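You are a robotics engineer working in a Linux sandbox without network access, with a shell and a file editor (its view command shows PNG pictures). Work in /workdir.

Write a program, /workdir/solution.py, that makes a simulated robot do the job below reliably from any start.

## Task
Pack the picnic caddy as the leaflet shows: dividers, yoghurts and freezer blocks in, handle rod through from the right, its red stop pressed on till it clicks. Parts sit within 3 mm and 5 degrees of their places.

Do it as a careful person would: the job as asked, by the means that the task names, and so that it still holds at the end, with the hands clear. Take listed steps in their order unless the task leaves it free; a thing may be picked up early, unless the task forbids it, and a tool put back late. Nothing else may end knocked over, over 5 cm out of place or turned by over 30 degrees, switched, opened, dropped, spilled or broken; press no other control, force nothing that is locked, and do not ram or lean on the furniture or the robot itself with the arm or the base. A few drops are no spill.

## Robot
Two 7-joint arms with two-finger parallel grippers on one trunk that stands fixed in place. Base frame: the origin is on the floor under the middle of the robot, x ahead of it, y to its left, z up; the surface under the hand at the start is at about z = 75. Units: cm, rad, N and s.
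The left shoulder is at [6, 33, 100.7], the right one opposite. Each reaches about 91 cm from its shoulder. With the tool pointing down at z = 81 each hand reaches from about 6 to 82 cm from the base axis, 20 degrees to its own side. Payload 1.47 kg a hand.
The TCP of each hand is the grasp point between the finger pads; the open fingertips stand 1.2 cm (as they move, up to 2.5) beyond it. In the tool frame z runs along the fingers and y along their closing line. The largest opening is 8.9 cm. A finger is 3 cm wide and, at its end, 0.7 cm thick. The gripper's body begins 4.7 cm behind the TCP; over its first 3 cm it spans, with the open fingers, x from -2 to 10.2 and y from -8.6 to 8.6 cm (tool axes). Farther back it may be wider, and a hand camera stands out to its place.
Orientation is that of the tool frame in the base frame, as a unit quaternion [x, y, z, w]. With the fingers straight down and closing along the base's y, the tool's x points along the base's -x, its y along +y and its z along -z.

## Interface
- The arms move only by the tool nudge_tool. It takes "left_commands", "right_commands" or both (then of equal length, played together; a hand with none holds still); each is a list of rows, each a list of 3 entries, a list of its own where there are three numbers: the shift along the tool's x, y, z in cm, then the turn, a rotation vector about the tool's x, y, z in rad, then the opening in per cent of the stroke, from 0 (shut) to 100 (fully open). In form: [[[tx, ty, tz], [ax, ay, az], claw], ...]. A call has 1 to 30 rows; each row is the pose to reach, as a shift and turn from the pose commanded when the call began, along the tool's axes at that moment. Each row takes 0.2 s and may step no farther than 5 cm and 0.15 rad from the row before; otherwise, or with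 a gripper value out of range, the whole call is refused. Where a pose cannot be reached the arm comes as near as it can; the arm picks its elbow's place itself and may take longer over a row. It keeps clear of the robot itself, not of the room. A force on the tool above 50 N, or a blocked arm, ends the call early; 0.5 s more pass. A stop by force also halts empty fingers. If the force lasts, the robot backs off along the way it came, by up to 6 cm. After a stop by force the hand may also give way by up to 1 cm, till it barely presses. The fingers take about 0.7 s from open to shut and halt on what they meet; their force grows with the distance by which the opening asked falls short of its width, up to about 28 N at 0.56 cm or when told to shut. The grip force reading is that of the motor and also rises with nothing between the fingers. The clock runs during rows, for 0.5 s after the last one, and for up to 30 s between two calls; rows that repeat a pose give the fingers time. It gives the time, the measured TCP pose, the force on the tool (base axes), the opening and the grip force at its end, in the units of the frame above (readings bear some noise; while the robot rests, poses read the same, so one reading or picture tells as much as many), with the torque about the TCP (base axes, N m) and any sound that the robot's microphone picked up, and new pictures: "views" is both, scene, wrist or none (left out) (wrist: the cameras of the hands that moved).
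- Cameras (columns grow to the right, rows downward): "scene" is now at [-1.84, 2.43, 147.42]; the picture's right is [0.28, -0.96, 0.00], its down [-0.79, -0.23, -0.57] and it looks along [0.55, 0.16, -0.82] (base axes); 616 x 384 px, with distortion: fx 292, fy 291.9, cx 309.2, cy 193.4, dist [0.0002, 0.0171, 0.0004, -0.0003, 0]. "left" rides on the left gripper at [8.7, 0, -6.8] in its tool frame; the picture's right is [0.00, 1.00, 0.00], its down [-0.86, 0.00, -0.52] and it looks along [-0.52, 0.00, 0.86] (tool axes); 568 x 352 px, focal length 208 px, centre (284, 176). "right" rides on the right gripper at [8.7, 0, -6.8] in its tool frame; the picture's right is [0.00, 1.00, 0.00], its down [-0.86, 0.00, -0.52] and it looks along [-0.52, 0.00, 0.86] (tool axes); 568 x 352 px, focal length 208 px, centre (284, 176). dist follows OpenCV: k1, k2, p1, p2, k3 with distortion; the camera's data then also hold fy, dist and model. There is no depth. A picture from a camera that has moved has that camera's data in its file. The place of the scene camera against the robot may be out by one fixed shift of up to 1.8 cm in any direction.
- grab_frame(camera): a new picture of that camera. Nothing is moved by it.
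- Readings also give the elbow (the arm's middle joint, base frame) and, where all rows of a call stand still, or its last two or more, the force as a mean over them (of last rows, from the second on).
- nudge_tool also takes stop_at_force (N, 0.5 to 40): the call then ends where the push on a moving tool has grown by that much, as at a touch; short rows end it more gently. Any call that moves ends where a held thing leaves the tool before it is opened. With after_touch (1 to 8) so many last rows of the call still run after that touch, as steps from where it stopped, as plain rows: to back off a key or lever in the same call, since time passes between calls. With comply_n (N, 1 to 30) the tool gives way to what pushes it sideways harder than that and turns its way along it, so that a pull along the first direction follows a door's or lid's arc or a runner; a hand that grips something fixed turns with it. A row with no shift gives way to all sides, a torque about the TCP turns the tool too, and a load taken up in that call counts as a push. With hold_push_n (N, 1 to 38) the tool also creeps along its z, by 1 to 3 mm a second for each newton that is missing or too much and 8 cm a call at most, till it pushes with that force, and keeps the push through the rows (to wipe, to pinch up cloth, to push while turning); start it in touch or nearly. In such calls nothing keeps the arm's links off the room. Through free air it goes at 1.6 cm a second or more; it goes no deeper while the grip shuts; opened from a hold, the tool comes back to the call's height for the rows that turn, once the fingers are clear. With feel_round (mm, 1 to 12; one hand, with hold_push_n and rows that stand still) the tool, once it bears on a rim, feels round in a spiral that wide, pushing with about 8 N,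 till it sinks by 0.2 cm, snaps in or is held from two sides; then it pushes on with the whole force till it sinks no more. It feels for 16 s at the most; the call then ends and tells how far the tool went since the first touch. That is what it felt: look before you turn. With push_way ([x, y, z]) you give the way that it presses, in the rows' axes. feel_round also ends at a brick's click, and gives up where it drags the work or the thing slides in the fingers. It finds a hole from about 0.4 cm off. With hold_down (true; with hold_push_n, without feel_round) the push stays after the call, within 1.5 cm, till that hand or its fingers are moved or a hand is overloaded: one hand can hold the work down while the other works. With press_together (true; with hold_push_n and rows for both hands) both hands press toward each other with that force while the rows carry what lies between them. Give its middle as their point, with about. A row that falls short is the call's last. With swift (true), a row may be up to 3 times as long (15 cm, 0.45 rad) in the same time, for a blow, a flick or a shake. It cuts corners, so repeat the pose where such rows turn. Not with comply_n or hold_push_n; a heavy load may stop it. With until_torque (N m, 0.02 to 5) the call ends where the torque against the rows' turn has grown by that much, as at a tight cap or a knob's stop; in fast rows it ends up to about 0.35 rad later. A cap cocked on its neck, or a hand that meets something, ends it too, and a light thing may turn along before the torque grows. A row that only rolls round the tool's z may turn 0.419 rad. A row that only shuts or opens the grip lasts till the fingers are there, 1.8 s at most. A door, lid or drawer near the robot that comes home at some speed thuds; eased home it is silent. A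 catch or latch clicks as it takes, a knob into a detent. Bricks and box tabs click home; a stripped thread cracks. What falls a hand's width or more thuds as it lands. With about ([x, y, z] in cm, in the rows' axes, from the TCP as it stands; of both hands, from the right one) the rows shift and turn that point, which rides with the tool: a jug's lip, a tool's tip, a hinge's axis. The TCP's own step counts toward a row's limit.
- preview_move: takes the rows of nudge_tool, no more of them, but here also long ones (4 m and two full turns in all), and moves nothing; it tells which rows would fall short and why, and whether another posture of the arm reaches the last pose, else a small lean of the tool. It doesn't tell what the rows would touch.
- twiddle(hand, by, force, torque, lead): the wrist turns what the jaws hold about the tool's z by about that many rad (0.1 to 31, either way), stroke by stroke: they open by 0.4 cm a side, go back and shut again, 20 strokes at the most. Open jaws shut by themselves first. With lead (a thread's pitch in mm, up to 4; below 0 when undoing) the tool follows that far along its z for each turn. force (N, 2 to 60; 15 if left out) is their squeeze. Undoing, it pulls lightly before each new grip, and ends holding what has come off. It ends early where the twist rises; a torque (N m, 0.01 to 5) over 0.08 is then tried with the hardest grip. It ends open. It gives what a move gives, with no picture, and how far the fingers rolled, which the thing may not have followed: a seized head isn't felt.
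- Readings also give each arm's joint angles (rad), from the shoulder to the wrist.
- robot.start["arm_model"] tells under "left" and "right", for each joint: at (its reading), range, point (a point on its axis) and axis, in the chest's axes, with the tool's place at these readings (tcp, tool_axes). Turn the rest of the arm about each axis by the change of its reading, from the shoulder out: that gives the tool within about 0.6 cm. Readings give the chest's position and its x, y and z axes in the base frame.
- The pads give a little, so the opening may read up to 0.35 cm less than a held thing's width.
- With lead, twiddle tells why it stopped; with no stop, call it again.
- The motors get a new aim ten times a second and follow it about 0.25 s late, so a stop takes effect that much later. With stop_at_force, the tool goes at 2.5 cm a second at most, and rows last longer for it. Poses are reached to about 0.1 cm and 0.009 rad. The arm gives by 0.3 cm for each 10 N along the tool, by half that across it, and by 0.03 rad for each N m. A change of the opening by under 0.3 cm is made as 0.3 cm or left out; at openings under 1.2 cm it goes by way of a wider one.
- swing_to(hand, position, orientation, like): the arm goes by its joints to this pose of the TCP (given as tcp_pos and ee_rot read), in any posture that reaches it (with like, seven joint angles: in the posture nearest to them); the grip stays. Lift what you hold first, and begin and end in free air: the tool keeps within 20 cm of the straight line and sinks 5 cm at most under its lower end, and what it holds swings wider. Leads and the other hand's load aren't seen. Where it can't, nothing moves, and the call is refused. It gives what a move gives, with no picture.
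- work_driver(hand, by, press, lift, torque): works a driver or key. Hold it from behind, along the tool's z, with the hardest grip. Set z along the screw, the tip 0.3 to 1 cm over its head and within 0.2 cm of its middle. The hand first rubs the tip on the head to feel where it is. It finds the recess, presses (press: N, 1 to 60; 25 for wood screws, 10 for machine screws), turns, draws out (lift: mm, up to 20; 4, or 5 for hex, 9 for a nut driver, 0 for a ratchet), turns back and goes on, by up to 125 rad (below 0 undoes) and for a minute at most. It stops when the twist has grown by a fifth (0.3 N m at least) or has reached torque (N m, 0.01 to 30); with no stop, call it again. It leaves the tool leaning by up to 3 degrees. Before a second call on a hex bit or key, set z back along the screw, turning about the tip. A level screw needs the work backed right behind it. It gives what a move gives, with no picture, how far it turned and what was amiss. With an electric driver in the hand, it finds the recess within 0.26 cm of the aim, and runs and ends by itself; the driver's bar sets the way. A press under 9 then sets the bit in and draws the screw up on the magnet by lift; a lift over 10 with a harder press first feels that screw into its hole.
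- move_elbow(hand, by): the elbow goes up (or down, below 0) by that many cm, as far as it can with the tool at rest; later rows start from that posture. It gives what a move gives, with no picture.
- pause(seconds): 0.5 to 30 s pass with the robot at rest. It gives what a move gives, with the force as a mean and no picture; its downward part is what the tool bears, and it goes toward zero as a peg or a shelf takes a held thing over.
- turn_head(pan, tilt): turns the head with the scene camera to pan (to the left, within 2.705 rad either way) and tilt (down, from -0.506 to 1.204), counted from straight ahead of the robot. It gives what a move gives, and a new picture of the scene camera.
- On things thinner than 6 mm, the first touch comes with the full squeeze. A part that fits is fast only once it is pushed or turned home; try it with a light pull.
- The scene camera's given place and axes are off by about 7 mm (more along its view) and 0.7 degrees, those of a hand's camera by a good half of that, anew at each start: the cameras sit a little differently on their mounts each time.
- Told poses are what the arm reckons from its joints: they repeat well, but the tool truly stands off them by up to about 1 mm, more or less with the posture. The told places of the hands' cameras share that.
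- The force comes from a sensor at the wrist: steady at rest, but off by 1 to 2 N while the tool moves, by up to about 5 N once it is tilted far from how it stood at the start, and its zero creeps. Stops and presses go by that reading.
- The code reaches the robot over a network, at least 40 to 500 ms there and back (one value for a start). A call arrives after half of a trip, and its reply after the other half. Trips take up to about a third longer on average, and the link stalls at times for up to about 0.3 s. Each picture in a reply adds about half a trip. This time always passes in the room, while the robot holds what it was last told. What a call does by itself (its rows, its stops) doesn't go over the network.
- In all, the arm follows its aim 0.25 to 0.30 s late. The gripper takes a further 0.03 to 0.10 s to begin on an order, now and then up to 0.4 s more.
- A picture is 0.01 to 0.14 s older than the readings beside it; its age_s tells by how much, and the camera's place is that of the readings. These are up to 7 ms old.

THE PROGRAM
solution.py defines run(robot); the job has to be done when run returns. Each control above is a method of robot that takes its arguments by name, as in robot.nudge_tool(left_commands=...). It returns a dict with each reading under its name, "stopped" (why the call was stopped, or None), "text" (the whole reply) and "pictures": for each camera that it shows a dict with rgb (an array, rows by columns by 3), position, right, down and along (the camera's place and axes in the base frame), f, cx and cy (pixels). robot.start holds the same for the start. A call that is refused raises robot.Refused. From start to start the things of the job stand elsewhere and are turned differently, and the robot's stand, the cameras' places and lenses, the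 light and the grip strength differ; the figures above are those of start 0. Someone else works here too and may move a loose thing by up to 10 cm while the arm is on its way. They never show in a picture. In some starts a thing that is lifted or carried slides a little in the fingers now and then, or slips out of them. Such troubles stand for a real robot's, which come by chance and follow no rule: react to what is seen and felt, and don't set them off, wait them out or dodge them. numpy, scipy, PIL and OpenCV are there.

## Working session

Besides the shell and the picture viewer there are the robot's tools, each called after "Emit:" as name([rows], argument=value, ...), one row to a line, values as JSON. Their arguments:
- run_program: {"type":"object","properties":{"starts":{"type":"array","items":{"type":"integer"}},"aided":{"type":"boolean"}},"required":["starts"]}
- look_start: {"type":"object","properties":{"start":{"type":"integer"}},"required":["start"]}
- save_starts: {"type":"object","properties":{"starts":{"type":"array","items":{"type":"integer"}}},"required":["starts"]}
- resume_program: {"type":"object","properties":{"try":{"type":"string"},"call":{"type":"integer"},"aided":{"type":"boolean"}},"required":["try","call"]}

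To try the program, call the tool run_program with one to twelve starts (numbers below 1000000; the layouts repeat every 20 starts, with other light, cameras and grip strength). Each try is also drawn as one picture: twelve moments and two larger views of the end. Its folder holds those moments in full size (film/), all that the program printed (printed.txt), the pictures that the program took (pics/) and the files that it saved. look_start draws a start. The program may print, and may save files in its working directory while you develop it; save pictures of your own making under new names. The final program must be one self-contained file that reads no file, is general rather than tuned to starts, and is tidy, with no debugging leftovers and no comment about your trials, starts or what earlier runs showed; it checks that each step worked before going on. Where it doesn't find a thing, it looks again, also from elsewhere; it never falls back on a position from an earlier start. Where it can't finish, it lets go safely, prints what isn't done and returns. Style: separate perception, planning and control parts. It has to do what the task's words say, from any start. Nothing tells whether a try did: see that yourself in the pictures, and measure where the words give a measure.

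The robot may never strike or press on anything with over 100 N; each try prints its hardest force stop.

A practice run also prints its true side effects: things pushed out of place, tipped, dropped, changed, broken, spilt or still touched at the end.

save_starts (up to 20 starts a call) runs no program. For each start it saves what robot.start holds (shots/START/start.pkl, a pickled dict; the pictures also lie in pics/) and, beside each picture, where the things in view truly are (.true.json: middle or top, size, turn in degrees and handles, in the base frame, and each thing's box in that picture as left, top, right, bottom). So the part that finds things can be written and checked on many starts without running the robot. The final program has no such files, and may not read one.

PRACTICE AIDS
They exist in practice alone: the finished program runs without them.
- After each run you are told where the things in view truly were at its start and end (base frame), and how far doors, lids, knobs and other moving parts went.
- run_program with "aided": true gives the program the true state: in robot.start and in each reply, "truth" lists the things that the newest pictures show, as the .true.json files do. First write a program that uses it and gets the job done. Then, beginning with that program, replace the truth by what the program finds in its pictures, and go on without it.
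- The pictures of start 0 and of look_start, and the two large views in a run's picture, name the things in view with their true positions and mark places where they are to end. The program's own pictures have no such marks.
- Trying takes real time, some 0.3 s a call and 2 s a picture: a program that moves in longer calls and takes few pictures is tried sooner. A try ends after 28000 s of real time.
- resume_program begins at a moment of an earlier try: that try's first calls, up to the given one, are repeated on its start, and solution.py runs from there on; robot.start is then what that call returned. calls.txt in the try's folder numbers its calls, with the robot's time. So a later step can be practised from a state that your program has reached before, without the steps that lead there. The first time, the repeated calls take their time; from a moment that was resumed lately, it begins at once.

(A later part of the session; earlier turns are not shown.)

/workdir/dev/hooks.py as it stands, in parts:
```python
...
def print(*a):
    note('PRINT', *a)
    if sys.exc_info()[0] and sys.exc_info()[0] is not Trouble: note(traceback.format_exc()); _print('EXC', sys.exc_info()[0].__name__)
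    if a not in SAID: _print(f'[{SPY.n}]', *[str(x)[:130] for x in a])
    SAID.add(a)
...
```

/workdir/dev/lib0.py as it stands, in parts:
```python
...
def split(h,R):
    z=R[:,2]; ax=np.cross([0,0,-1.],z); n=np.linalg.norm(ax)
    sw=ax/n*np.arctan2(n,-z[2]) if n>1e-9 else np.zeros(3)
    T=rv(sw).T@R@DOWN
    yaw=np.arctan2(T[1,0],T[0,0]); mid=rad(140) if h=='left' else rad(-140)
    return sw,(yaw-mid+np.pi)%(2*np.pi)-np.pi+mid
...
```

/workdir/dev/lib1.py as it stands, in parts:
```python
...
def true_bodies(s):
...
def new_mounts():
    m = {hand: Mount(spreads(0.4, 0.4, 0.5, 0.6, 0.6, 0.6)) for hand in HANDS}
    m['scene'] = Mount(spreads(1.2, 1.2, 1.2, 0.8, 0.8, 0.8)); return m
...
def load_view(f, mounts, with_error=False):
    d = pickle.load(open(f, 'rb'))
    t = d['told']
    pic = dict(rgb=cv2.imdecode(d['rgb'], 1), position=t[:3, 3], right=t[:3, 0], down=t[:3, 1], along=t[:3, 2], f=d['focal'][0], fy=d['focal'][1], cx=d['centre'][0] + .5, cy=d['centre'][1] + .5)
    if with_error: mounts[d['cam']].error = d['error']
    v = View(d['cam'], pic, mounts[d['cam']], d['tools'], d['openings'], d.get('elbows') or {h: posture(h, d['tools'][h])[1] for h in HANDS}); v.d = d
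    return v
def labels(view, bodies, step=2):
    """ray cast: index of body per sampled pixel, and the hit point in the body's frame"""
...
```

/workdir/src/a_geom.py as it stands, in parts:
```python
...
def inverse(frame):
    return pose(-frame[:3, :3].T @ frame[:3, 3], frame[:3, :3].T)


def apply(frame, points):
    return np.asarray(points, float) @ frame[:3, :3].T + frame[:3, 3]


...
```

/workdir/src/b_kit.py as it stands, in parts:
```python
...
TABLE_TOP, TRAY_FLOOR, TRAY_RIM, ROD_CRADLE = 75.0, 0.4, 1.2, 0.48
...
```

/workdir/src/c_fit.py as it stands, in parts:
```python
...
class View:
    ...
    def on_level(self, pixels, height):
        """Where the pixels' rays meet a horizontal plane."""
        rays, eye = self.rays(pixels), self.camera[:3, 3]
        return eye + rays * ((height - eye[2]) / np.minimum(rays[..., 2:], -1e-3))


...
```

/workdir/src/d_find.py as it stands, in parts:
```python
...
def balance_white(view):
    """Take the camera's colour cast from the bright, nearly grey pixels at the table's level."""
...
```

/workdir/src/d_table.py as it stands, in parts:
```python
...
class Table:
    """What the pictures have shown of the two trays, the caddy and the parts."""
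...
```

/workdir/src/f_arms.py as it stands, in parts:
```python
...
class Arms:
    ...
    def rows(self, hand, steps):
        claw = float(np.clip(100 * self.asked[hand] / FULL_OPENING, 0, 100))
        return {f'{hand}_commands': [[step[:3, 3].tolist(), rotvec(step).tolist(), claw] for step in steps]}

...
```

Emit:
run_program(starts=[142,144,148,150,152,153,155,157,159], aided=true)

```text
start 142: the program ran to its end; ended at 1201 s after 477 calls; force stops 0; side effects: none; picture: runs/032_start142/film.png
truly, at the start (base frame, cm): wooden picnic caddy middle [60.6, 10.0, 82.8], turned -88.0 degrees; short divider middle [56.7, 48.9, 77.8], turned -93.0 degrees; short divider middle [56.0, 34.1, 77.8], turned -93.0 degrees; short divider middle [51.7, 49.1, 77.8], turned -93.0 degrees; long divider middle [61.1, 41.3, 77.8], turned -93.0 degrees; handle rod middle [45.9, 42.0, 77.0], turned -77.0 degrees; sealed grape yoghurt middle [57.7, -10.9, 80.3], turned -87.0 degrees; sealed grape yoghurt middle [58.1, -18.5, 80.3], turned -87.0 degrees; sealed grape yoghurt middle [58.4, -26.1, 80.3], turned -87.0 degrees; blue freezer block middle [58.8, -33.7, 80.2], turned -87.0 degrees; sealed orange yoghurt middle [48.5, -11.4, 80.3], turned -87.0 degrees; sealed orange yoghurt middle [48.9, -19.0, 80.3], turned -87.0 degrees; sealed orange yoghurt middle [49.2, -26.6, 80.3], turned -87.0 degrees; blue freezer block middle [49.6, -34.2, 80.2], turned -87.0 degrees; red end stop middle [50.6, 34.3, 76.3], turned -93.0 degrees; left caddy tray middle [53.1, 41.6, 75.9], turned -93.0 degrees
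truly, at the end (base frame, cm): wooden picnic caddy middle [60.6, 10.3, 82.8], turned -88.0 degrees; short divider middle [60.8, 4.6, 78.1], turned 2.0 degrees; short divider middle [60.5, 16.0, 78.1], turned 2.0 degrees; short divider middle [60.7, 10.3, 78.1], turned 2.0 degrees; long divider middle [60.7, 10.3, 78.1], turned 92.0 degrees; handle rod middle [60.6, 10.1, 88.9], turned 2.0 degrees; sealed grape yoghurt middle [63.2, 18.8, 80.6], turned -89.0 degrees; sealed grape yoghurt middle [63.6, 7.5, 80.6], turned -89.0 degrees; sealed grape yoghurt middle [63.8, 1.7, 80.6], turned -89.0 degrees; blue freezer block middle [63.4, 13.2, 80.5], turned -88.0 degrees; sealed orange yoghurt middle [57.5, 18.7, 80.6], turned -90.0 degrees; sealed orange yoghurt middle [57.8, 13.1, 80.6], turned -90.0 degrees; sealed orange yoghurt middle [58.1, 1.7, 80.6], turned -90.0 degrees; blue freezer block middle [57.8, 7.3, 80.5], turned -88.0 degrees; red end stop middle [60.2, 23.3, 88.9], turned 2.0 degrees; left caddy tray middle [53.1, 41.7, 75.9], turned -93.0 degrees
[477] The caddy is packed.
calls 477 clock 1201

start 144: the program ran to its end; ended at 939 s after 448 calls; force stops 0; side effects: none; picture: runs/032_start144/film.png
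truly, at the start (base frame, cm): wooden picnic caddy middle [58.8, 16.9, 82.8], turned -170.0 degrees; short divider middle [56.6, 64.2, 77.8], turned -89.0 degrees; short divider middle [57.0, 49.4, 77.8], turned -89.0 degrees; short divider middle [51.6, 64.1, 77.8], turned -89.0 degrees; long divider middle [61.6, 57.0, 77.8], turned -89.0 degrees; handle rod middle [46.4, 56.6, 77.0], turned -73.0 degrees; sealed grape yoghurt middle [59.1, 1.4, 80.3], turned -90.0 degrees; sealed grape yoghurt middle [59.1, -6.2, 80.3], turned -90.0 degrees; sealed grape yoghurt middle [59.1, -13.8, 80.3], turned -90.0 degrees; blue freezer block middle [59.1, -21.4, 80.2], turned -90.0 degrees; sealed orange yoghurt middle [49.9, 1.4, 80.3], turned -90.0 degrees; sealed orange yoghurt middle [49.9, -6.2, 80.3], turned -90.0 degrees; sealed orange yoghurt middle [49.9, -13.8, 80.3], turned -90.0 degrees; blue freezer block middle [49.9, -21.4, 80.2], turned -90.0 degrees; red end stop middle [51.6, 49.3, 76.3], turned -89.0 degrees; right caddy tray middle [54.5, -10.0, 75.6], turned -90.0 degrees
truly, at the end (base frame, cm): wooden picnic caddy middle [59.0, 19.5, 82.8], turned -89.0 degrees; short divider middle [58.9, 25.3, 78.1], turned 1.0 degrees; short divider middle [59.2, 13.8, 78.1], turned 1.0 degrees; long divider middle [59.0, 19.6, 78.1], turned -89.0 degrees; handle rod middle [59.0, 19.4, 88.9], turned -179.0 degrees; sealed grape yoghurt middle [61.7, 28.0, 80.6], turned -90.0 degrees; sealed grape yoghurt middle [62.0, 16.7, 80.6], turned -91.0 degrees; sealed grape yoghurt middle [62.1, 11.2, 80.6], turned -89.0 degrees; blue freezer block middle [56.2, 16.8, 80.5], turned -87.0 degrees; sealed orange yoghurt middle [56.2, 22.3, 80.6], turned -89.0 degrees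; sealed orange yoghurt middle [56.1, 28.0, 80.6], turned -90.0 degrees; sealed orange yoghurt middle [56.4, 11.0, 80.6], turned -90.0 degrees; blue freezer block middle [61.8, 22.4, 80.5], turned -89.0 degrees; red end stop middle [58.8, 32.6, 88.9], turned 1.0 degrees; left caddy tray middle [53.6, 56.7, 75.9], turned -89.0 degrees; paper straw middle [72.3, 78.1, 85.8], turned -84.0 degrees
[448] The caddy is packed.
calls 448 clock 939

start 148: the program ran to its end; ended at 1012 s after 417 calls; force stops 0; side effects: none; picture: runs/032_start148/film.png
truly, at the start (base frame, cm): wooden picnic caddy middle [45.2, 11.1, 82.8], turned 145.0 degrees; short divider middle [42.7, 48.4, 77.8], turned -90.0 degrees; short divider middle [42.7, 33.6, 77.8], turned -90.0 degrees; short divider middle [37.7, 48.4, 77.8], turned -90.0 degrees; long divider middle [47.5, 41.0, 77.8], turned -90.0 degrees; handle rod middle [32.3, 41.0, 77.0], turned -74.0 degrees; sealed grape yoghurt middle [42.9, -10.5, 80.3], turned -89.0 degrees; sealed grape yoghurt middle [43.0, -18.1, 80.3], turned -89.0 degrees; sealed grape yoghurt middle [43.2, -25.7, 80.3], turned -89.0 degrees; blue freezer block middle [43.3, -33.3, 80.2], turned -89.0 degrees; sealed orange yoghurt middle [33.7, -10.7, 80.3], turned -89.0 degrees; sealed orange yoghurt middle [33.8, -18.3, 80.3], turned -89.0 degrees; sealed orange yoghurt middle [34.0, -25.9, 80.3], turned -89.0 degrees; blue freezer block middle [34.1, -33.5, 80.2], turned -89.0 degrees; red end stop middle [37.3, 33.6, 76.3], turned -90.0 degrees; right caddy tray middle [38.5, -22.0, 75.6], turned -89.0 degrees
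truly, at the end (base frame, cm): wooden picnic caddy middle [45.4, 11.3, 82.8], turned -91.0 degrees; short divider middle [45.5, 17.0, 78.1], turned -1.0 degrees; short divider middle [45.3, 5.6, 78.1], turned 179.0 degrees; short divider middle [45.4, 11.3, 78.1], turned -1.0 degrees; long divider middle [45.4, 11.2, 78.1], turned -91.0 degrees; handle rod middle [45.4, 11.1, 88.9], turned 179.0 degrees; sealed grape yoghurt middle [48.4, 19.7, 80.6], turned -92.0 degrees; sealed grape yoghurt middle [48.1, 8.4, 80.6], turned -90.0 degrees; sealed grape yoghurt middle [48.1, 2.8, 80.6], turned -91.0 degrees; blue freezer block middle [48.4, 14.1, 80.5], turned -94.0 degrees; sealed orange yoghurt middle [42.6, 19.8, 80.6], turned -92.0 degrees; sealed orange yoghurt middle [42.7, 14.3, 80.6], turned -92.0 degrees; sealed orange yoghurt middle [42.3, 2.9, 80.6], turned -92.0 degrees; blue freezer block middle [42.5, 8.5, 80.5], turned -90.0 degrees; red end stop middle [45.6, 24.3, 88.9], turned -1.0 degrees; left caddy tray middle [39.6, 41.0, 75.9], turned -90.0 degrees
[417] The caddy is packed.
calls 417 clock 1011

start 150: the program ran to its end; ended at 991 s after 456 calls; force stops 0; side effects: none; picture: runs/032_start150/film.png
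truly, at the start (base frame, cm): wooden picnic caddy middle [49.6, 0.4, 82.8], turned 138.0 degrees; short divider middle [46.0, 41.1, 77.8], turned -88.0 degrees; short divider middle [46.4, 26.3, 77.8], turned -88.0 degrees; short divider middle [41.0, 41.0, 77.8], turned -88.0 degrees; long divider middle [51.0, 33.9, 77.8], turned -88.0 degrees; handle rod middle [35.8, 33.4, 77.0], turned -72.0 degrees; sealed grape yoghurt middle [47.5, -20.1, 80.3], turned -88.0 degrees; sealed grape yoghurt middle [47.8, -27.7, 80.3], turned -88.0 degrees; sealed grape yoghurt middle [48.1, -35.3, 80.3], turned -88.0 degrees; blue freezer block middle [48.3, -42.9, 80.2], turned -88.0 degrees; sealed orange yoghurt middle [38.4, -20.4, 80.3], turned -88.0 degrees; sealed orange yoghurt middle [38.6, -28.0, 80.3], turned -88.0 degrees; sealed orange yoghurt middle [38.9, -35.6, 80.3], turned -88.0 degrees; blue freezer block middle [39.1, -43.2, 80.2], turned -88.0 degrees; red end stop middle [41.0, 26.2, 76.3], turned -88.0 degrees; right caddy tray middle [43.3, -31.6, 75.6], turned -88.0 degrees
truly, at the end (base frame, cm): wooden picnic caddy middle [49.6, 0.6, 82.8], turned -90.0 degrees; short divider middle [49.7, 0.7, 78.1], turned 0.0 degrees; short divider middle [49.7, 6.4, 78.1], turned 0.0 degrees; short divider middle [49.6, -5.0, 78.1], turned 0.0 degrees; long divider middle [49.7, 0.6, 78.1], turned -90.0 degrees; handle rod middle [49.6, 0.5, 88.9], turned 1.0 degrees; sealed grape yoghurt middle [52.5, -2.2, 80.6], turned -90.0 degrees; sealed grape yoghurt middle [52.6, 9.2, 80.6], turned -90.0 degrees; sealed grape yoghurt middle [52.5, -7.7, 80.6], turned -90.0 degrees; blue freezer block middle [52.5, 3.5, 80.5], turned -91.0 degrees; sealed orange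 yoghurt middle [46.8, 3.5, 80.6], turned -91.0 degrees; sealed orange yoghurt middle [46.8, 9.2, 80.6], turned -90.0 degrees; sealed orange yoghurt middle [46.8, -7.8, 80.6], turned -90.0 degrees; blue freezer block middle [46.9, -2.1, 80.5], turned -89.0 degrees; red end stop middle [49.7, 13.7, 88.9], turned 0.0 degrees; left caddy tray middle [43.0, 33.6, 75.9], turned -88.0 degrees
[456] The caddy is packed.
calls 456 clock 990

start 152: the program ran to its end; ended at 1035 s after 443 calls; force stops 0; side effects: none; picture: runs/032_start152/film.png
truly, at the start (base frame, cm): wooden picnic caddy middle [55.0, 8.4, 82.8], turned -103.0 degrees; short divider middle [46.9, 46.0, 77.8], turned -90.0 degrees; short divider middle [46.9, 31.2, 77.8], turned -90.0 degrees; short divider middle [41.9, 46.0, 77.8], turned -90.0 degrees; long divider middle [51.7, 38.6, 77.8], turned -90.0 degrees; handle rod middle [36.5, 38.6, 77.0], turned -74.0 degrees; sealed grape yoghurt middle [47.3, -13.8, 80.3], turned -88.0 degrees; sealed grape yoghurt middle [47.6, -21.4, 80.3], turned -88.0 degrees; sealed grape yoghurt middle [47.8, -29.0, 80.3], turned -88.0 degrees; blue freezer block middle [48.1, -36.6, 80.2], turned -88.0 degrees; sealed orange yoghurt middle [38.1, -14.1, 80.3], turned -88.0 degrees; sealed orange yoghurt middle [38.4, -21.7, 80.3], turned -88.0 degrees; sealed orange yoghurt middle [38.6, -29.3, 80.3], turned -88.0 degrees; blue freezer block middle [38.9, -36.9, 80.2], turned -88.0 degrees; red end stop middle [41.5, 31.2, 76.3], turned -90.0 degrees; right caddy tray middle [43.1, -25.3, 75.6], turned -88.0 degrees
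truly, at the end (base frame, cm): wooden picnic caddy middle [51.6, 8.5, 82.8], turned -91.0 degrees; short divider middle [51.6, 14.2, 78.1], turned -1.0 degrees; short divider middle [51.5, 2.8, 78.1], turned 179.0 degrees; short divider middle [51.6, 8.5, 78.1], turned -1.0 degrees; long divider middle [51.6, 8.5, 78.1], turned 89.0 degrees; handle rod middle [51.6, 8.4, 88.9], turned 179.0 degrees; sealed grape yoghurt middle [54.6, 16.9, 80.6], turned -91.0 degrees; sealed grape yoghurt middle [54.4, 5.6, 80.6], turned -92.0 degrees; sealed grape yoghurt middle [54.4, 0.0, 80.6], turned -92.0 degrees; blue freezer block middle [48.7, 5.8, 80.5], turned -90.0 degrees; sealed orange yoghurt middle [48.9, 17.1, 80.6], turned -91.0 degrees; sealed orange yoghurt middle [48.7, 11.4, 80.6], turned -92.0 degrees; sealed orange yoghurt middle [48.8, 0.0, 80.6], turned -90.0 degrees; blue freezer block middle [54.5, 11.4, 80.5], turned -91.0 degrees; red end stop middle [51.7, 21.6, 88.9], turned -1.0 degrees; left caddy tray middle [43.6, 38.6, 75.9], turned -90.0 degrees
[443] The caddy is packed.
calls 443 clock 1035

start 153: the program ran to its end; ended at 1012 s after 452 calls; force stops 0; side effects: none; picture: runs/032_start153/film.png
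truly, at the start (base frame, cm): wooden picnic caddy middle [53.0, 5.0, 82.8], turned -96.0 degrees; short divider middle [46.9, 43.5, 77.8], turned -91.0 degrees; short divider middle [46.6, 28.7, 77.8], turned -91.0 degrees; short divider middle [41.9, 43.6, 77.8], turned -91.0 degrees; long divider middle [51.6, 36.0, 77.8], turned -91.0 degrees; handle rod middle [36.4, 36.3, 77.0], turned -75.0 degrees; sealed grape yoghurt middle [48.4, -14.1, 80.3], turned -92.0 degrees; sealed grape yoghurt middle [48.1, -21.6, 80.3], turned -92.0 degrees; sealed grape yoghurt middle [47.9, -29.2, 80.3], turned -92.0 degrees; blue freezer block middle [47.6, -36.8, 80.2], turned -92.0 degrees; sealed orange yoghurt middle [39.2, -13.7, 80.3], turned -92.0 degrees; sealed orange yoghurt middle [38.9, -21.3, 80.3], turned -92.0 degrees; sealed orange yoghurt middle [38.7, -28.9, 80.3], turned -92.0 degrees; blue freezer block middle [38.4, -36.5, 80.2], turned -92.0 degrees; red end stop middle [41.2, 28.8, 76.3], turned -91.0 degrees; right caddy tray middle [43.4, -25.3, 75.6], turned -92.0 degrees
truly, at the end (base frame, cm): wooden picnic caddy middle [49.6, 5.5, 82.8], turned -90.0 degrees; short divider middle [49.6, 11.2, 78.1], turned 0.0 degrees; short divider middle [49.6, 5.4, 78.1], turned 0.0 degrees; short divider middle [49.6, -0.2, 78.1], turned 0.0 degrees; long divider middle [49.6, 5.5, 78.1], turned 90.0 degrees; handle rod middle [49.6, 5.3, 88.9], turned 180.0 degrees; sealed grape yoghurt middle [52.6, 14.1, 80.6], turned -91.0 degrees; sealed grape yoghurt middle [52.5, 2.7, 80.6], turned -91.0 degrees; sealed grape yoghurt middle [52.5, -2.9, 80.6], turned -90.0 degrees; blue freezer block middle [46.8, 2.8, 80.5], turned -90.0 degrees; sealed orange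 yoghurt middle [46.9, 14.0, 80.6], turned -90.0 degrees; sealed orange yoghurt middle [46.8, 8.3, 80.6], turned -94.0 degrees; sealed orange yoghurt middle [46.8, -3.0, 80.6], turned -86.0 degrees; blue freezer block middle [52.5, 8.2, 80.5], turned -90.0 degrees; red end stop middle [49.7, 18.5, 88.9], turned 0.0 degrees; left caddy tray middle [43.5, 36.2, 75.9], turned -91.0 degrees
[452] The caddy is packed.
calls 452 clock 1012

start 155: the program ran to its end; ended at 921 s after 450 calls; force stops 0; side effects: none; picture: runs/032_start155/film.png
truly, at the start (base frame, cm): wooden picnic caddy middle [59.4, 10.6, 82.8], turned -92.0 degrees; short divider middle [56.9, 50.7, 77.8], turned -88.0 degrees; short divider middle [57.3, 35.9, 77.8], turned -88.0 degrees; short divider middle [51.9, 50.6, 77.8], turned -88.0 degrees; long divider middle [61.9, 43.5, 77.8], turned -88.0 degrees; handle rod middle [46.7, 43.0, 77.0], turned -72.0 degrees; sealed grape yoghurt middle [59.1, -8.6, 80.3], turned -90.0 degrees; sealed grape yoghurt middle [59.1, -16.2, 80.3], turned -90.0 degrees; sealed grape yoghurt middle [59.1, -23.8, 80.3], turned -90.0 degrees; blue freezer block middle [59.1, -31.4, 80.2], turned -90.0 degrees; sealed orange yoghurt middle [49.9, -8.6, 80.3], turned -90.0 degrees; sealed orange yoghurt middle [49.9, -16.2, 80.3], turned -90.0 degrees; sealed orange yoghurt middle [49.9, -23.8, 80.3], turned -90.0 degrees; blue freezer block middle [49.9, -31.4, 80.2], turned -90.0 degrees; red end stop middle [52.0, 35.8, 76.3], turned -88.0 degrees; right caddy tray middle [54.5, -20.0, 75.6], turned -90.0 degrees
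truly, at the end (base frame, cm): wooden picnic caddy middle [59.4, 10.5, 82.8], turned -92.0 degrees; short divider middle [59.4, 10.5, 78.1], turned -2.0 degrees; short divider middle [59.7, 16.2, 78.1], turned -2.0 degrees; short divider middle [59.2, 4.8, 78.1], turned -2.0 degrees; long divider middle [59.4, 10.5, 78.1], turned -92.0 degrees; handle rod middle [59.4, 10.4, 88.9], turned -17.0 degrees; sealed grape yoghurt middle [62.7, 18.9, 80.6], turned -93.0 degrees; sealed grape yoghurt middle [62.1, 7.7, 80.6], turned -93.0 degrees; sealed grape yoghurt middle [61.9, 2.0, 80.6], turned -92.0 degrees; blue freezer block middle [56.4, 8.0, 80.5], turned -91.0 degrees; sealed orange yoghurt middle [57.1, 19.1, 80.6], turned -93.0 degrees; sealed orange yoghurt middle [56.7, 13.4, 80.6], turned -92.0 degrees; sealed orange yoghurt middle [56.2, 2.3, 80.6], turned -94.0 degrees; blue freezer block middle [62.5, 13.2, 80.5], turned -95.0 degrees; red end stop middle [60.0, 23.6, 88.9], turned -2.0 degrees; left caddy tray middle [54.0, 43.2, 75.9], turned -88.0 degrees
[450] The caddy is packed.
calls 450 clock 921

start 157: the program ran to its end; ended at 232 s after 134 calls; force stops 0; side effects: none; picture: runs/032_start157/film.png
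truly, at the start (base frame, cm): wooden picnic caddy middle [48.2, 6.0, 82.8], turned -76.0 degrees; short divider middle [40.4, 44.5, 77.8], turned -89.0 degrees; short divider middle [40.7, 29.7, 77.8], turned -89.0 degrees; short divider middle [35.4, 44.4, 77.8], turned -89.0 degrees; long divider middle [45.4, 37.2, 77.8], turned -89.0 degrees; handle rod middle [30.2, 36.9, 77.0], turned -73.0 degrees; sealed grape yoghurt middle [43.8, -13.2, 80.3], turned -90.0 degrees; sealed grape yoghurt middle [43.8, -20.8, 80.3], turned -90.0 degrees; sealed grape yoghurt middle [43.8, -28.4, 80.3], turned -90.0 degrees; blue freezer block middle [43.7, -36.0, 80.2], turned -90.0 degrees; sealed orange yoghurt middle [34.6, -13.1, 80.3], turned -90.0 degrees; sealed orange yoghurt middle [34.6, -20.7, 80.3], turned -90.0 degrees; sealed orange yoghurt middle [34.6, -28.3, 80.3], turned -90.0 degrees; blue freezer block middle [34.5, -35.9, 80.2], turned -90.0 degrees; red end stop middle [35.3, 29.6, 76.3], turned -89.0 degrees; right caddy tray middle [39.2, -24.6, 75.6], turned -90.0 degrees
truly, at the end (base frame, cm): wooden picnic caddy middle [48.2, 6.0, 82.8], turned -76.0 degrees; short divider middle [40.4, 44.5, 77.8], turned -89.0 degrees; short divider middle [40.7, 29.7, 77.8], turned -89.0 degrees; short divider middle [35.4, 44.4, 77.8], turned -89.0 degrees; long divider middle [45.4, 37.2, 77.8], turned -89.0 degrees; handle rod middle [30.2, 36.9, 77.0], turned -73.0 degrees; sealed grape yoghurt middle [43.8, -13.2, 80.3], turned -90.0 degrees; sealed grape yoghurt middle [43.8, -20.8, 80.3], turned -90.0 degrees; sealed grape yoghurt middle [43.8, -28.4, 80.3], turned -90.0 degrees; blue freezer block middle [43.7, -36.0, 80.2], turned -90.0 degrees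; sealed orange yoghurt middle [34.6, -13.1, 80.3], turned -90.0 degrees; sealed orange yoghurt middle [34.6, -20.7, 80.3], turned -90.0 degrees; sealed orange yoghurt middle [34.6, -28.3, 80.3], turned -90.0 degrees; blue freezer block middle [34.5, -35.9, 80.2], turned -90.0 degrees; red end stop middle [35.3, 29.6, 76.3], turned -89.0 degrees; left caddy tray middle [37.4, 37.0, 75.9], turned -89.0 degrees
[26] find the kit: the two trays were not found
[134] Not done: find the kit; turn the label to the front; put in the short divider; put in the short divider; put in the short divider;
calls 134 clock 232

start 159: the program ran to its end; ended at 954 s after 481 calls; force stops 0; side effects: none; picture: runs/032_start159/film.png
truly, at the start (base frame, cm): wooden picnic caddy middle [49.5, 5.1, 82.8], turned -72.0 degrees; short divider middle [45.7, 46.0, 77.8], turned -87.0 degrees; short divider middle [46.5, 31.2, 77.8], turned -87.0 degrees; short divider middle [40.7, 45.7, 77.8], turned -87.0 degrees; long divider middle [50.9, 38.8, 77.8], turned -87.0 degrees; handle rod middle [35.7, 38.1, 77.0], turned -71.0 degrees; sealed grape yoghurt middle [47.3, -17.0, 80.3], turned -91.0 degrees; sealed grape yoghurt middle [47.2, -24.6, 80.3], turned -91.0 degrees; sealed grape yoghurt middle [47.0, -32.2, 80.3], turned -91.0 degrees; blue freezer block middle [46.9, -39.8, 80.2], turned -91.0 degrees; sealed orange yoghurt middle [38.1, -16.9, 80.3], turned -91.0 degrees; sealed orange yoghurt middle [38.0, -24.5, 80.3], turned -91.0 degrees; sealed orange yoghurt middle [37.9, -32.1, 80.3], turned -91.0 degrees; blue freezer block middle [37.7, -39.7, 80.2], turned -91.0 degrees; red end stop middle [41.1, 30.9, 76.3], turned -87.0 degrees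; right caddy tray middle [42.5, -28.3, 75.6], turned -91.0 degrees
truly, at the end (base frame, cm): wooden picnic caddy middle [49.5, 5.1, 82.8], turned -91.0 degrees; short divider middle [49.5, 5.1, 78.1], turned -1.0 degrees; short divider middle [49.5, 10.8, 78.1], turned -1.0 degrees; short divider middle [49.4, -0.6, 78.1], turned -1.0 degrees; long divider middle [49.5, 5.1, 78.1], turned -91.0 degrees; handle rod middle [49.5, 4.9, 88.9], turned -1.0 degrees; sealed grape yoghurt middle [52.4, 13.7, 80.6], turned -91.0 degrees; sealed grape yoghurt middle [52.3, 2.3, 80.6], turned -92.0 degrees; sealed grape yoghurt middle [52.2, -3.4, 80.6], turned -91.0 degrees; blue freezer block middle [46.6, 2.4, 80.5], turned -91.0 degrees; sealed orange yoghurt middle [46.6, 13.6, 80.6], turned -92.0 degrees; sealed orange yoghurt middle [46.6, 8.0, 80.6], turned -91.0 degrees; sealed orange yoghurt middle [46.6, -3.4, 80.6], turned -92.0 degrees; blue freezer block middle [52.4, 8.0, 80.5], turned -90.0 degrees; red end stop middle [49.6, 18.2, 88.9], turned -1.0 degrees; right caddy tray middle [42.5, -28.3, 75.6], turned -91.0 degrees
[481] The caddy is packed.
calls 481 clock 954
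```

```bash
cd /workdir && cut -c1-200 runs/032_start157/notes.txt | head -30; ls runs/032_start157 | head -40 | tr '\n' ' '; ls runs/032_start157/pics | head -40 | tr '\n' ' '; cat dev/lib1.py; cat dev/mont.py
```

```text
0 0 STEP find the kit
26 51 PRINT find the kit: the two trays were not found
26 51 RECOVER
35 59 PRINT find the kit: the two trays were not found
35 59 RECOVER
64 111 PRINT find the kit: the two trays were not found
64 111 RECOVER
96 172 PRINT find the kit: the two trays were not found
96 172 RECOVER
105 180 PRINT find the kit: the two trays were not found
105 180 RECOVER
134 232 PRINT find the kit: the two trays were not found
134 232 RECOVER
134 232 PRINT Not done: find the kit; turn the label to the front; put in the short divider; put in the short divider; put in the short divider; put in the long divider; put in the freezer block; put 
calls.txt film film.png log.txt notes.txt pics printed.txt solution.py v0001.pkl v0002.pkl v0003.pkl v0006.pkl v0008.pkl v0010.pkl v0012.pkl v0017.pkl v0019.pkl v0021.pkl v0023.pkl v0026.pkl v0027.pkl v0028.pkl v0029.pkl v0031.pkl v0033.pkl v0035.pkl v0036.pkl v0037.pkl v0038.pkl v0040.pkl v0042.pkl v0044.pkl v0046.pkl v0048.pkl v0050.pkl v0052.pkl v0056.pkl v0058.pkl v0060.pkl v0062.pkl 000_left.json 000_left.png 000_right.json 000_right.png 000_scene.json 000_scene.png 001_scene.json 001_scene.png 002_left.json 002_left.png 003_right.json 003_right.png 007_right.json 007_right.png 009_right.json 009_right.png 012_right.json 012_right.png 014_right.json 014_right.png 021_left.json 021_left.png 023_left.json 023_left.png 026_left.json 026_left.png 028_left.json 028_left.png 032_scene.json 032_scene.png 033_scene.json 033_scene.png 034_left.json 034_left.png 035_right.json 035_right.png 036_scene.json 036_scene.png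 037_scene.json 037_scene.png import glob, json, pickle, sys, time
exec(''.join(open(f).read() for f in sorted(glob.glob('/workdir/src/*.py'))))
np.set_printoptions(precision=2, suppress=True, linewidth=200)
KINDS = {'picnic caddy': 'caddy', 'short divider': 'short divider', 'long divider': 'long divider', 'freezer block': 'freezer block',
         'grape yoghurt': 'grape yoghurt', 'orange yoghurt': 'orange yoghurt', 'handle rod': 'rod', 'red end stop': 'stop'}
def true_bodies(s):
    T = json.load(open(f'/workdir/shots/{s % 20}/pics/000_scene.true.json'))['things']
    L = [t for t in T if 'long div' in t['name']][0]; I = [t for t in T if 'sealed' in t['name'] or 'freezer' in t['name']]
    B = [Body('tray', flat(*L['centre'][:2], 75, L['yaw']) @ shift(y=-8)), Body('tray', flat(*np.mean([t['centre'][:2] for t in I], 0), 75, I[0]['yaw']))]
    for t in T:
        k = [v for n, v in KINDS.items() if n in t['name']]
        if k:
            c = list(t['centre'])
            if k[0] == 'caddy': c[2] = 75
            B.append(Body(k[0], flat(*c, t['yaw']) if k[0] != 'rod' else flat(*c, L['yaw']) @ turn(Y, 90)))
    return B
def new_mounts():
    m = {hand: Mount(spreads(0.4, 0.4, 0.5, 0.6, 0.6, 0.6)) for hand in HANDS}
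    m['scene'] = Mount(spreads(1.2, 1.2, 1.2, 0.8, 0.8, 0.8)); return m
def start_views(s, mounts):
    st = pickle.load(open(f'/workdir/shots/{s}/start.pkl', 'rb'))
    class R: start = st
    a = Arms(R)
    return [View(c, st['pictures'][c], mounts[c], a.tools, a.openings, a.elbows) for c in ('scene', 'left', 'right')], a
def load_view(f, mounts, with_error=False):
    d = pickle.load(open(f, 'rb'))
    t = d['told']
    pic = dict(rgb=cv2.imdecode(d['rgb'], 1), position=t[:3, 3], right=t[:3, 0], down=t[:3, 1], along=t[:3, 2], f=d['focal'][0], fy=d['focal'][1], cx=d['centre'][0] + .5, cy=d['centre'][1] + .5)
    if with_error: mounts[d['cam']].error = d['error']
    v = View(d['cam'], pic, mounts[d['cam']], d['tools'], d['openings'], d.get('elbows') or {h: posture(h, d['tools'][h])[1] for h in HANDS}); v.d = d
    return v
def labels(view, bodies, step=2):
    """ray cast: index of body per sampled pixel, and the hit point in the body's frame"""
    px = np.stack(np.meshgrid(np.arange(0, view.size[0], step), np.arange(0, view.size[1], step)), -1)
    rays = view.rays(px.reshape(-1, 2)); eye = view.camera[:3, 3]
    best = np.full(len(rays), 1e9); lab = np.full(len(rays), -1); hit = np.zeros((len(rays), 3))
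    for i, (sol, fr) in enumerate([(b.shape, b.at(view.tools)) for b in bodies] + view.arms):
        back = inverse(fr); e = apply(back, eye); r = rays @ back[:3, :3].T
        idx = np.nonzero(sol.may_block(e, e + 200 * r))[0]
        if not len(idx): continue
        rate = (r[idx].astype('f4') @ sol.normals).reshape(len(idx), *sol.planes.shape[:2]); rate[rate == 0] = 1e-9
        cr = -(sol.planes[..., :3] @ e + sol.planes[..., 3]) / rate
        en = np.where(rate < 0, cr, 0).max(2); lv = np.where(rate > 0, cr, 1e9).min(2)
        t = np.where(lv > en, en, 1e9).min(1); w = t < best[idx]
        best[idx[w]] = t[w]; lab[idx[w]] = i if i < len(bodies) else -2; hit[idx[w]] = e + r[idx[w]] * t[w, None]
    return lab.reshape(px.shape[:2]), hit.reshape(*px.shape[:2], 3), px
def draw(view, bodies, s=2):
    im = cv2.resize(view.rgb[..., ::-1], None, fx=s, fy=s, interpolation=cv2.INTER_CUBIC).copy()
    for b in bodies:
        t = Trace(view, b, [o for o in bodies if o is not b])
        if len(t.points):
            for p in t.place()[1]: cv2.circle(im, tuple(np.round(((p + .5) * s - .5) * 8).astype(int)), 6, (0, 255, 0), -1, cv2.LINE_AA, 3)
    return im if view.name == 'scene' else im[::-1, ::-1]
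def load_table(d, mounts=None):
    T = Table()
    if mounts: T.mounts = mounts
    B = [Body(b[0], inverse(d['tools'][b[2]]) @ b[1], b[2]) if b[2] else Body(b[0], b[1]) for b in d['bodies']]
    T.trays, T.caddy, T.parts = B[:2], B[2], B[3:]
    for p in T.parts:
        if not p.carrier and not T.caddy.carrier: T.rest(p, p.pose)
    return T
def true_err(b, v):
    T = [t for t in v.d['truth'] or [] if any(n in t['name'] and k == b.kind for n, k in KINDS.items())]
    if not T: return np.full(3, np.nan)
    p = b.at(v.tools)[:3, 3] + 7.85 * Z * (b.kind == 'caddy')
    return p - min(T, key=lambda t: np.linalg.norm(p - t['centre']))['centre']
import sys
from PIL import Image
# usage: mont.py out cols scale rot files...
out,cols,sc,rot=sys.argv[1],int(sys.argv[2]),float(sys.argv[3]),int(sys.argv[4]); fs=sys.argv[5:]
ims=[Image.open(f).convert('RGB') for f in fs]
ims=[i.rotate(rot) if i.size==(568,352) else i for i in ims]
w=int(max(i.size[0] for i in ims)*sc);h=int(max(i.size[1] for i in ims)*sc)
W=Image.new('RGB',(w*cols,h*((len(ims)+cols-1)//cols)))
for k,i in enumerate(ims): W.paste(i.resize((int(i.size[0]*sc),int(i.size[1]*sc)),Image.BICUBIC),(w*(k%cols),h*(k//cols)))
W.save(out)
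```

```bash
cd /workdir && python dev/mont.py m0.png 3 0.85 180 runs/032_start157/pics/{001_scene,002_left,003_right,007_right,009_right,012_right,021_left,023_left,026_left}.png
```

```text
(no output)
```

View /workdir/m0.png

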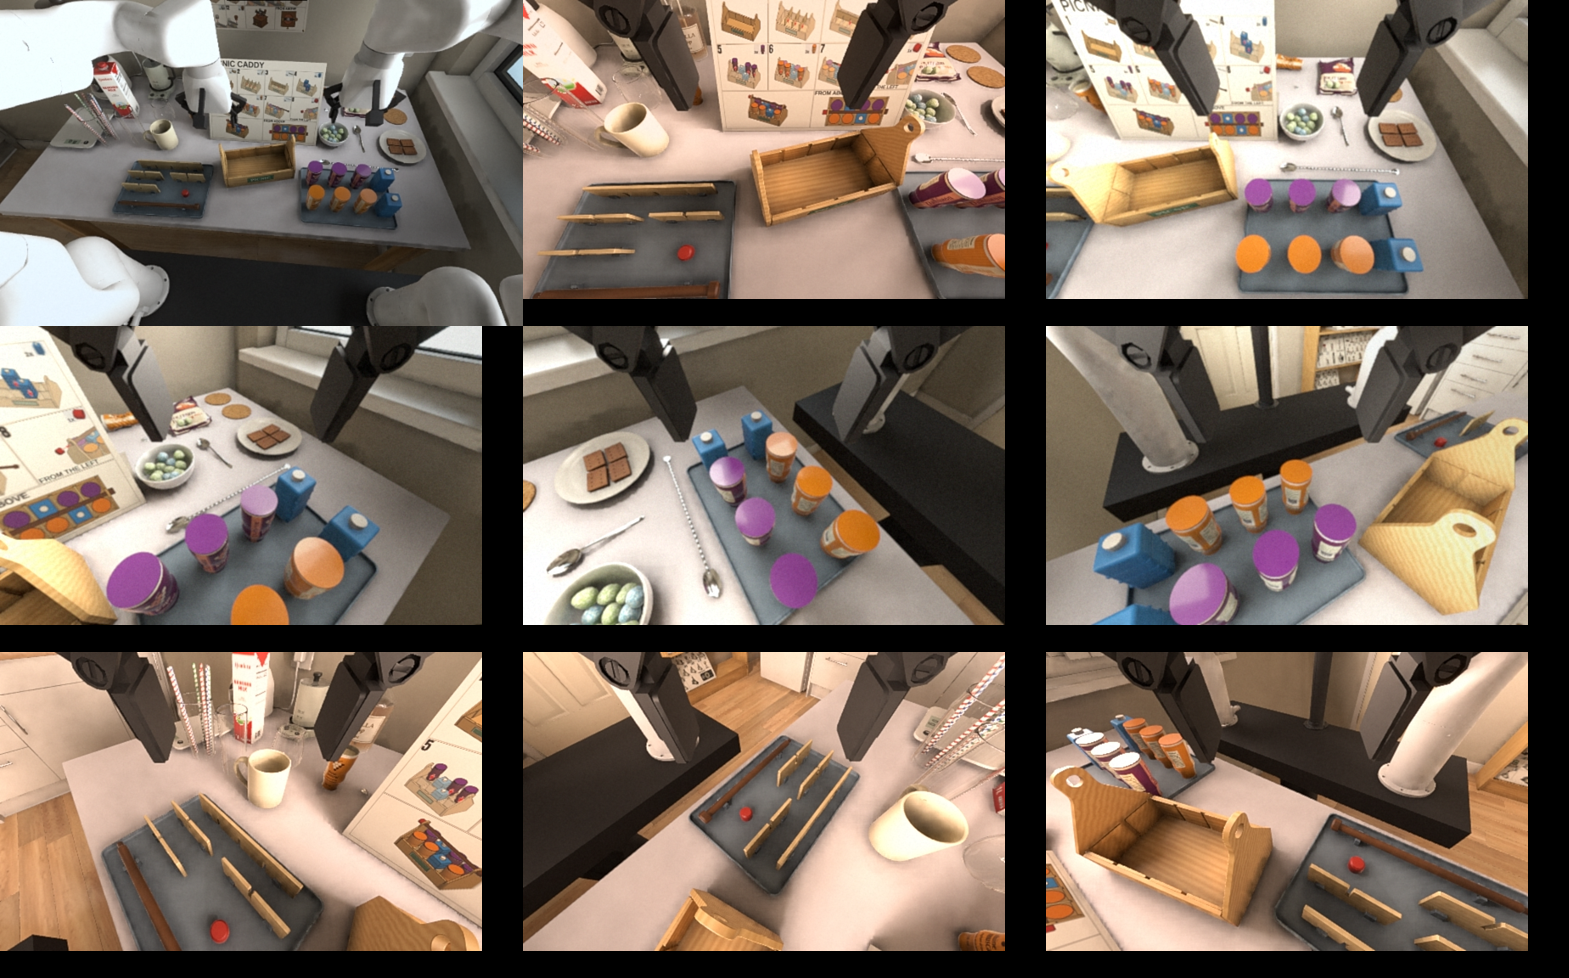

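```bash
cd /workdir && export OMP_NUM_THREADS=1 OPENBLAS_NUM_THREADS=1 && cat > dev/k12.py <<'E'
# white balance: gains found vs. the table's colour at known free spots
exec(open('/workdir/dev/lib1.py').read())
import os
seen=set(); rows=[]
for d in sorted(glob.glob('/workdir/runs/0[23]*_start*')):
    s=int(d.split('start')[1])
    if s in seen or not os.path.exists(d+'/v0003.pkl'): continue
    try:
        M=new_mounts(); V=[load_view(f'{d}/v000{i}.pkl',M) for i in (1,2,3)]
    except Exception as e: continue
    if [v.name for v in V]!=['scene','left','right']: continue
    seen.add(s); B=true_bodies(s); out=[]
    for v in V:
        balance_white(v)
        lab,hit,px=labels(v,B,3)
        sp=v.on_level(px,TABLE_TOP); T=Table(); T.trays=B[:2]; loc=apply(inverse(T.frame),sp)
        free=cv2.erode((lab==-1).astype('u1'),np.ones((5,5)))>0
        m=free&(np.abs(loc[...,0])<50)&(loc[...,1]>-13)&(loc[...,1]<12)
        c=v.rgb[px[...,1],px[...,0]][m].astype(float); c=c[c.max(1)<250]
        true=np.median(np.log(c[:,[0,2]]+12)-np.log(c[:,1:2]+12),0) if len(c)>20 else np.full(2,np.nan)
        g=np.log(v.mount.gains); got=-(g[[0,2]]-g[1])
        out.append(np.r_[true,got-true])
    rows.append((s,np.array(out)))
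    if np.nanmax(np.abs(np.array(out)[:,2:]))>0.04: print(s,*out)
A=np.array([r for _,r in rows]); print(len(A),'starts; true cast range',np.nanmin(A[...,:2],(0,1)),np.nanmax(A[...,:2],(0,1)),'sd',np.nanstd(A[...,:2],(0,1)))
E
python dev/k12.py
```

```text
157 [ 0.02  0.    0.   -0.  ] [ 0.16 -0.1  -0.11  0.06] [ 0.06 -0.05  0.   -0.  ]
47 starts; true cast range [-0.06 -0.11] [0.16 0.07] sd [0.03 0.03]
```

Emit:
save_starts(starts=[200,201,202,203,204,205,206,207,208,209,210,211,212,213,214,215,216,217,218,219])

```text
shots/200: start.pkl, pics/000_scene.true.json, pics/000_right.true.json, pics/000_left.true.json
shots/201: start.pkl, pics/000_scene.true.json, pics/000_right.true.json, pics/000_left.true.json
shots/202: start.pkl, pics/000_scene.true.json, pics/000_right.true.json, pics/000_left.true.json
shots/203: start.pkl, pics/000_scene.true.json, pics/000_right.true.json, pics/000_left.true.json
shots/204: start.pkl, pics/000_scene.true.json, pics/000_right.true.json, pics/000_left.true.json
shots/205: start.pkl, pics/000_scene.true.json, pics/000_right.true.json, pics/000_left.true.json
shots/206: start.pkl, pics/000_scene.true.json, pics/000_right.true.json, pics/000_left.true.json
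shots/207: start.pkl, pics/000_scene.true.json, pics/000_right.true.json, pics/000_left.true.json
shots/208: start.pkl, pics/000_scene.true.json, pics/000_right.true.json, pics/000_left.true.json
shots/209: start.pkl, pics/000_scene.true.json, pics/000_right.true.json, pics/000_left.true.json
shots/210: start.pkl, pics/000_scene.true.json, pics/000_right.true.json, pics/000_left.true.json
shots/211: start.pkl, pics/000_scene.true.json, pics/000_right.true.json, pics/000_left.true.json
shots/212: start.pkl, pics/000_scene.true.json, pics/000_right.true.json, pics/000_left.true.json
shots/213: start.pkl, pics/000_scene.true.json, pics/000_right.true.json, pics/000_left.true.json
shots/214: start.pkl, pics/000_scene.true.json, pics/000_right.true.json, pics/000_left.true.json
shots/215: start.pkl, pics/000_scene.true.json, pics/000_right.true.json, pics/000_left.true.json
shots/216: start.pkl, pics/000_scene.true.json, pics/000_right.true.json, pics/000_left.true.json
shots/217: start.pkl, pics/000_scene.true.json, pics/000_right.true.json, pics/000_left.true.json
shots/218: start.pkl, pics/000_scene.true.json, pics/000_right.true.json, pics/000_left.true.json
shots/219: start.pkl, pics/000_scene.true.json, pics/000_right.true.json, pics/000_left.true.json
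```

Emit:
save_starts(starts=[220,221,222,223,224,225,226,227,228,229,230,231,232,233,234,235,236,237,238,239])

```text
shots/220: start.pkl, pics/000_scene.true.json, pics/000_right.true.json, pics/000_left.true.json
shots/221: start.pkl, pics/000_scene.true.json, pics/000_right.true.json, pics/000_left.true.json
shots/222: start.pkl, pics/000_scene.true.json, pics/000_right.true.json, pics/000_left.true.json
shots/223: start.pkl, pics/000_scene.true.json, pics/000_right.true.json, pics/000_left.true.json
shots/224: start.pkl, pics/000_scene.true.json, pics/000_right.true.json, pics/000_left.true.json
shots/225: start.pkl, pics/000_scene.true.json, pics/000_right.true.json, pics/000_left.true.json
shots/226: start.pkl, pics/000_scene.true.json, pics/000_right.true.json, pics/000_left.true.json
shots/227: start.pkl, pics/000_scene.true.json, pics/000_right.true.json, pics/000_left.true.json
shots/228: start.pkl, pics/000_scene.true.json, pics/000_right.true.json, pics/000_left.true.json
shots/229: start.pkl, pics/000_scene.true.json, pics/000_right.true.json, pics/000_left.true.json
shots/230: start.pkl, pics/000_scene.true.json, pics/000_right.true.json, pics/000_left.true.json
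shots/231: start.pkl, pics/000_scene.true.json, pics/000_right.true.json, pics/000_left.true.json
shots/232: start.pkl, pics/000_scene.true.json, pics/000_right.true.json, pics/000_left.true.json
shots/233: start.pkl, pics/000_scene.true.json, pics/000_right.true.json, pics/000_left.true.json
shots/234: start.pkl, pics/000_scene.true.json, pics/000_right.true.json, pics/000_left.true.json
shots/235: start.pkl, pics/000_scene.true.json, pics/000_right.true.json, pics/000_left.true.json
shots/236: start.pkl, pics/000_scene.true.json, pics/000_right.true.json, pics/000_left.true.json
shots/237: start.pkl, pics/000_scene.true.json, pics/000_right.true.json, pics/000_left.true.json
shots/238: start.pkl, pics/000_scene.true.json, pics/000_right.true.json, pics/000_left.true.json
shots/239: start.pkl, pics/000_scene.true.json, pics/000_right.true.json, pics/000_left.true.json
```

Emit:
save_starts(starts=[240,241,242,243,244,245,246,247,248,249,250,251,252,253,254,255,256,257,258,259])

```text
shots/240: start.pkl, pics/000_scene.true.json, pics/000_right.true.json, pics/000_left.true.json
shots/241: start.pkl, pics/000_scene.true.json, pics/000_right.true.json, pics/000_left.true.json
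shots/242: start.pkl, pics/000_scene.true.json, pics/000_right.true.json, pics/000_left.true.json
shots/243: start.pkl, pics/000_scene.true.json, pics/000_right.true.json, pics/000_left.true.json
shots/244: start.pkl, pics/000_scene.true.json, pics/000_right.true.json, pics/000_left.true.json
shots/245: start.pkl, pics/000_scene.true.json, pics/000_right.true.json, pics/000_left.true.json
shots/246: start.pkl, pics/000_scene.true.json, pics/000_right.true.json, pics/000_left.true.json
shots/247: start.pkl, pics/000_scene.true.json, pics/000_right.true.json, pics/000_left.true.json
shots/248: start.pkl, pics/000_scene.true.json, pics/000_right.true.json, pics/000_left.true.json
shots/249: start.pkl, pics/000_scene.true.json, pics/000_right.true.json, pics/000_left.true.json
shots/250: start.pkl, pics/000_scene.true.json, pics/000_right.true.json, pics/000_left.true.json
shots/251: start.pkl, pics/000_scene.true.json, pics/000_right.true.json, pics/000_left.true.json
shots/252: start.pkl, pics/000_scene.true.json, pics/000_right.true.json, pics/000_left.true.json
shots/253: start.pkl, pics/000_scene.true.json, pics/000_right.true.json, pics/000_left.true.json
shots/254: start.pkl, pics/000_scene.true.json, pics/000_right.true.json, pics/000_left.true.json
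shots/255: start.pkl, pics/000_scene.true.json, pics/000_right.true.json, pics/000_left.true.json
shots/256: start.pkl, pics/000_scene.true.json, pics/000_right.true.json, pics/000_left.true.json
shots/257: start.pkl, pics/000_scene.true.json, pics/000_right.true.json, pics/000_left.true.json
shots/258: start.pkl, pics/000_scene.true.json, pics/000_right.true.json, pics/000_left.true.json
shots/259: start.pkl, pics/000_scene.true.json, pics/000_right.true.json, pics/000_left.true.json
```

Emit:
save_starts(starts=[260,261,262,263,264,265,266,267,268,269,270,271,272,273,274,275,276,277,278,279])

```text
shots/260: start.pkl, pics/000_scene.true.json, pics/000_right.true.json, pics/000_left.true.json
shots/261: start.pkl, pics/000_scene.true.json, pics/000_right.true.json, pics/000_left.true.json
shots/262: start.pkl, pics/000_scene.true.json, pics/000_right.true.json, pics/000_left.true.json
shots/263: start.pkl, pics/000_scene.true.json, pics/000_right.true.json, pics/000_left.true.json
shots/264: start.pkl, pics/000_scene.true.json, pics/000_right.true.json, pics/000_left.true.json
shots/265: start.pkl, pics/000_scene.true.json, pics/000_right.true.json, pics/000_left.true.json
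shots/266: start.pkl, pics/000_scene.true.json, pics/000_right.true.json, pics/000_left.true.json
shots/267: start.pkl, pics/000_scene.true.json, pics/000_right.true.json, pics/000_left.true.json
shots/268: start.pkl, pics/000_scene.true.json, pics/000_right.true.json, pics/000_left.true.json
shots/269: start.pkl, pics/000_scene.true.json, pics/000_right.true.json, pics/000_left.true.json
shots/270: start.pkl, pics/000_scene.true.json, pics/000_right.true.json, pics/000_left.true.json
shots/271: start.pkl, pics/000_scene.true.json, pics/000_right.true.json, pics/000_left.true.json
shots/272: start.pkl, pics/000_scene.true.json, pics/000_right.true.json, pics/000_left.true.json
shots/273: start.pkl, pics/000_scene.true.json, pics/000_right.true.json, pics/000_left.true.json
shots/274: start.pkl, pics/000_scene.true.json, pics/000_right.true.json, pics/000_left.true.json
shots/275: start.pkl, pics/000_scene.true.json, pics/000_right.true.json, pics/000_left.true.json
shots/276: start.pkl, pics/000_scene.true.json, pics/000_right.true.json, pics/000_left.true.json
shots/277: start.pkl, pics/000_scene.true.json, pics/000_right.true.json, pics/000_left.true.json
shots/278: start.pkl, pics/000_scene.true.json, pics/000_right.true.json, pics/000_left.true.json
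shots/279: start.pkl, pics/000_scene.true.json, pics/000_right.true.json, pics/000_left.true.json
```

Emit:
save_starts(starts=[280,281,282,283,284,285,286,287,288,289,290,291,292,293,294,295,296,297,298,299])

```text
shots/280: start.pkl, pics/000_scene.true.json, pics/000_right.true.json, pics/000_left.true.json
shots/281: start.pkl, pics/000_scene.true.json, pics/000_right.true.json, pics/000_left.true.json
shots/282: start.pkl, pics/000_scene.true.json, pics/000_right.true.json, pics/000_left.true.json
shots/283: start.pkl, pics/000_scene.true.json, pics/000_right.true.json, pics/000_left.true.json
shots/284: start.pkl, pics/000_scene.true.json, pics/000_right.true.json, pics/000_left.true.json
shots/285: start.pkl, pics/000_scene.true.json, pics/000_right.true.json, pics/000_left.true.json
shots/286: start.pkl, pics/000_scene.true.json, pics/000_right.true.json, pics/000_left.true.json
shots/287: start.pkl, pics/000_scene.true.json, pics/000_right.true.json, pics/000_left.true.json
shots/288: start.pkl, pics/000_scene.true.json, pics/000_right.true.json, pics/000_left.true.json
shots/289: start.pkl, pics/000_scene.true.json, pics/000_right.true.json, pics/000_left.true.json
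shots/290: start.pkl, pics/000_scene.true.json, pics/000_right.true.json, pics/000_left.true.json
shots/291: start.pkl, pics/000_scene.true.json, pics/000_right.true.json, pics/000_left.true.json
shots/292: start.pkl, pics/000_scene.true.json, pics/000_right.true.json, pics/000_left.true.json
shots/293: start.pkl, pics/000_scene.true.json, pics/000_right.true.json, pics/000_left.true.json
shots/294: start.pkl, pics/000_scene.true.json, pics/000_right.true.json, pics/000_left.true.json
shots/295: start.pkl, pics/000_scene.true.json, pics/000_right.true.json, pics/000_left.true.json
shots/296: start.pkl, pics/000_scene.true.json, pics/000_right.true.json, pics/000_left.true.json
shots/297: start.pkl, pics/000_scene.true.json, pics/000_right.true.json, pics/000_left.true.json
shots/298: start.pkl, pics/000_scene.true.json, pics/000_right.true.json, pics/000_left.true.json
shots/299: start.pkl, pics/000_scene.true.json, pics/000_right.true.json, pics/000_left.true.json
```

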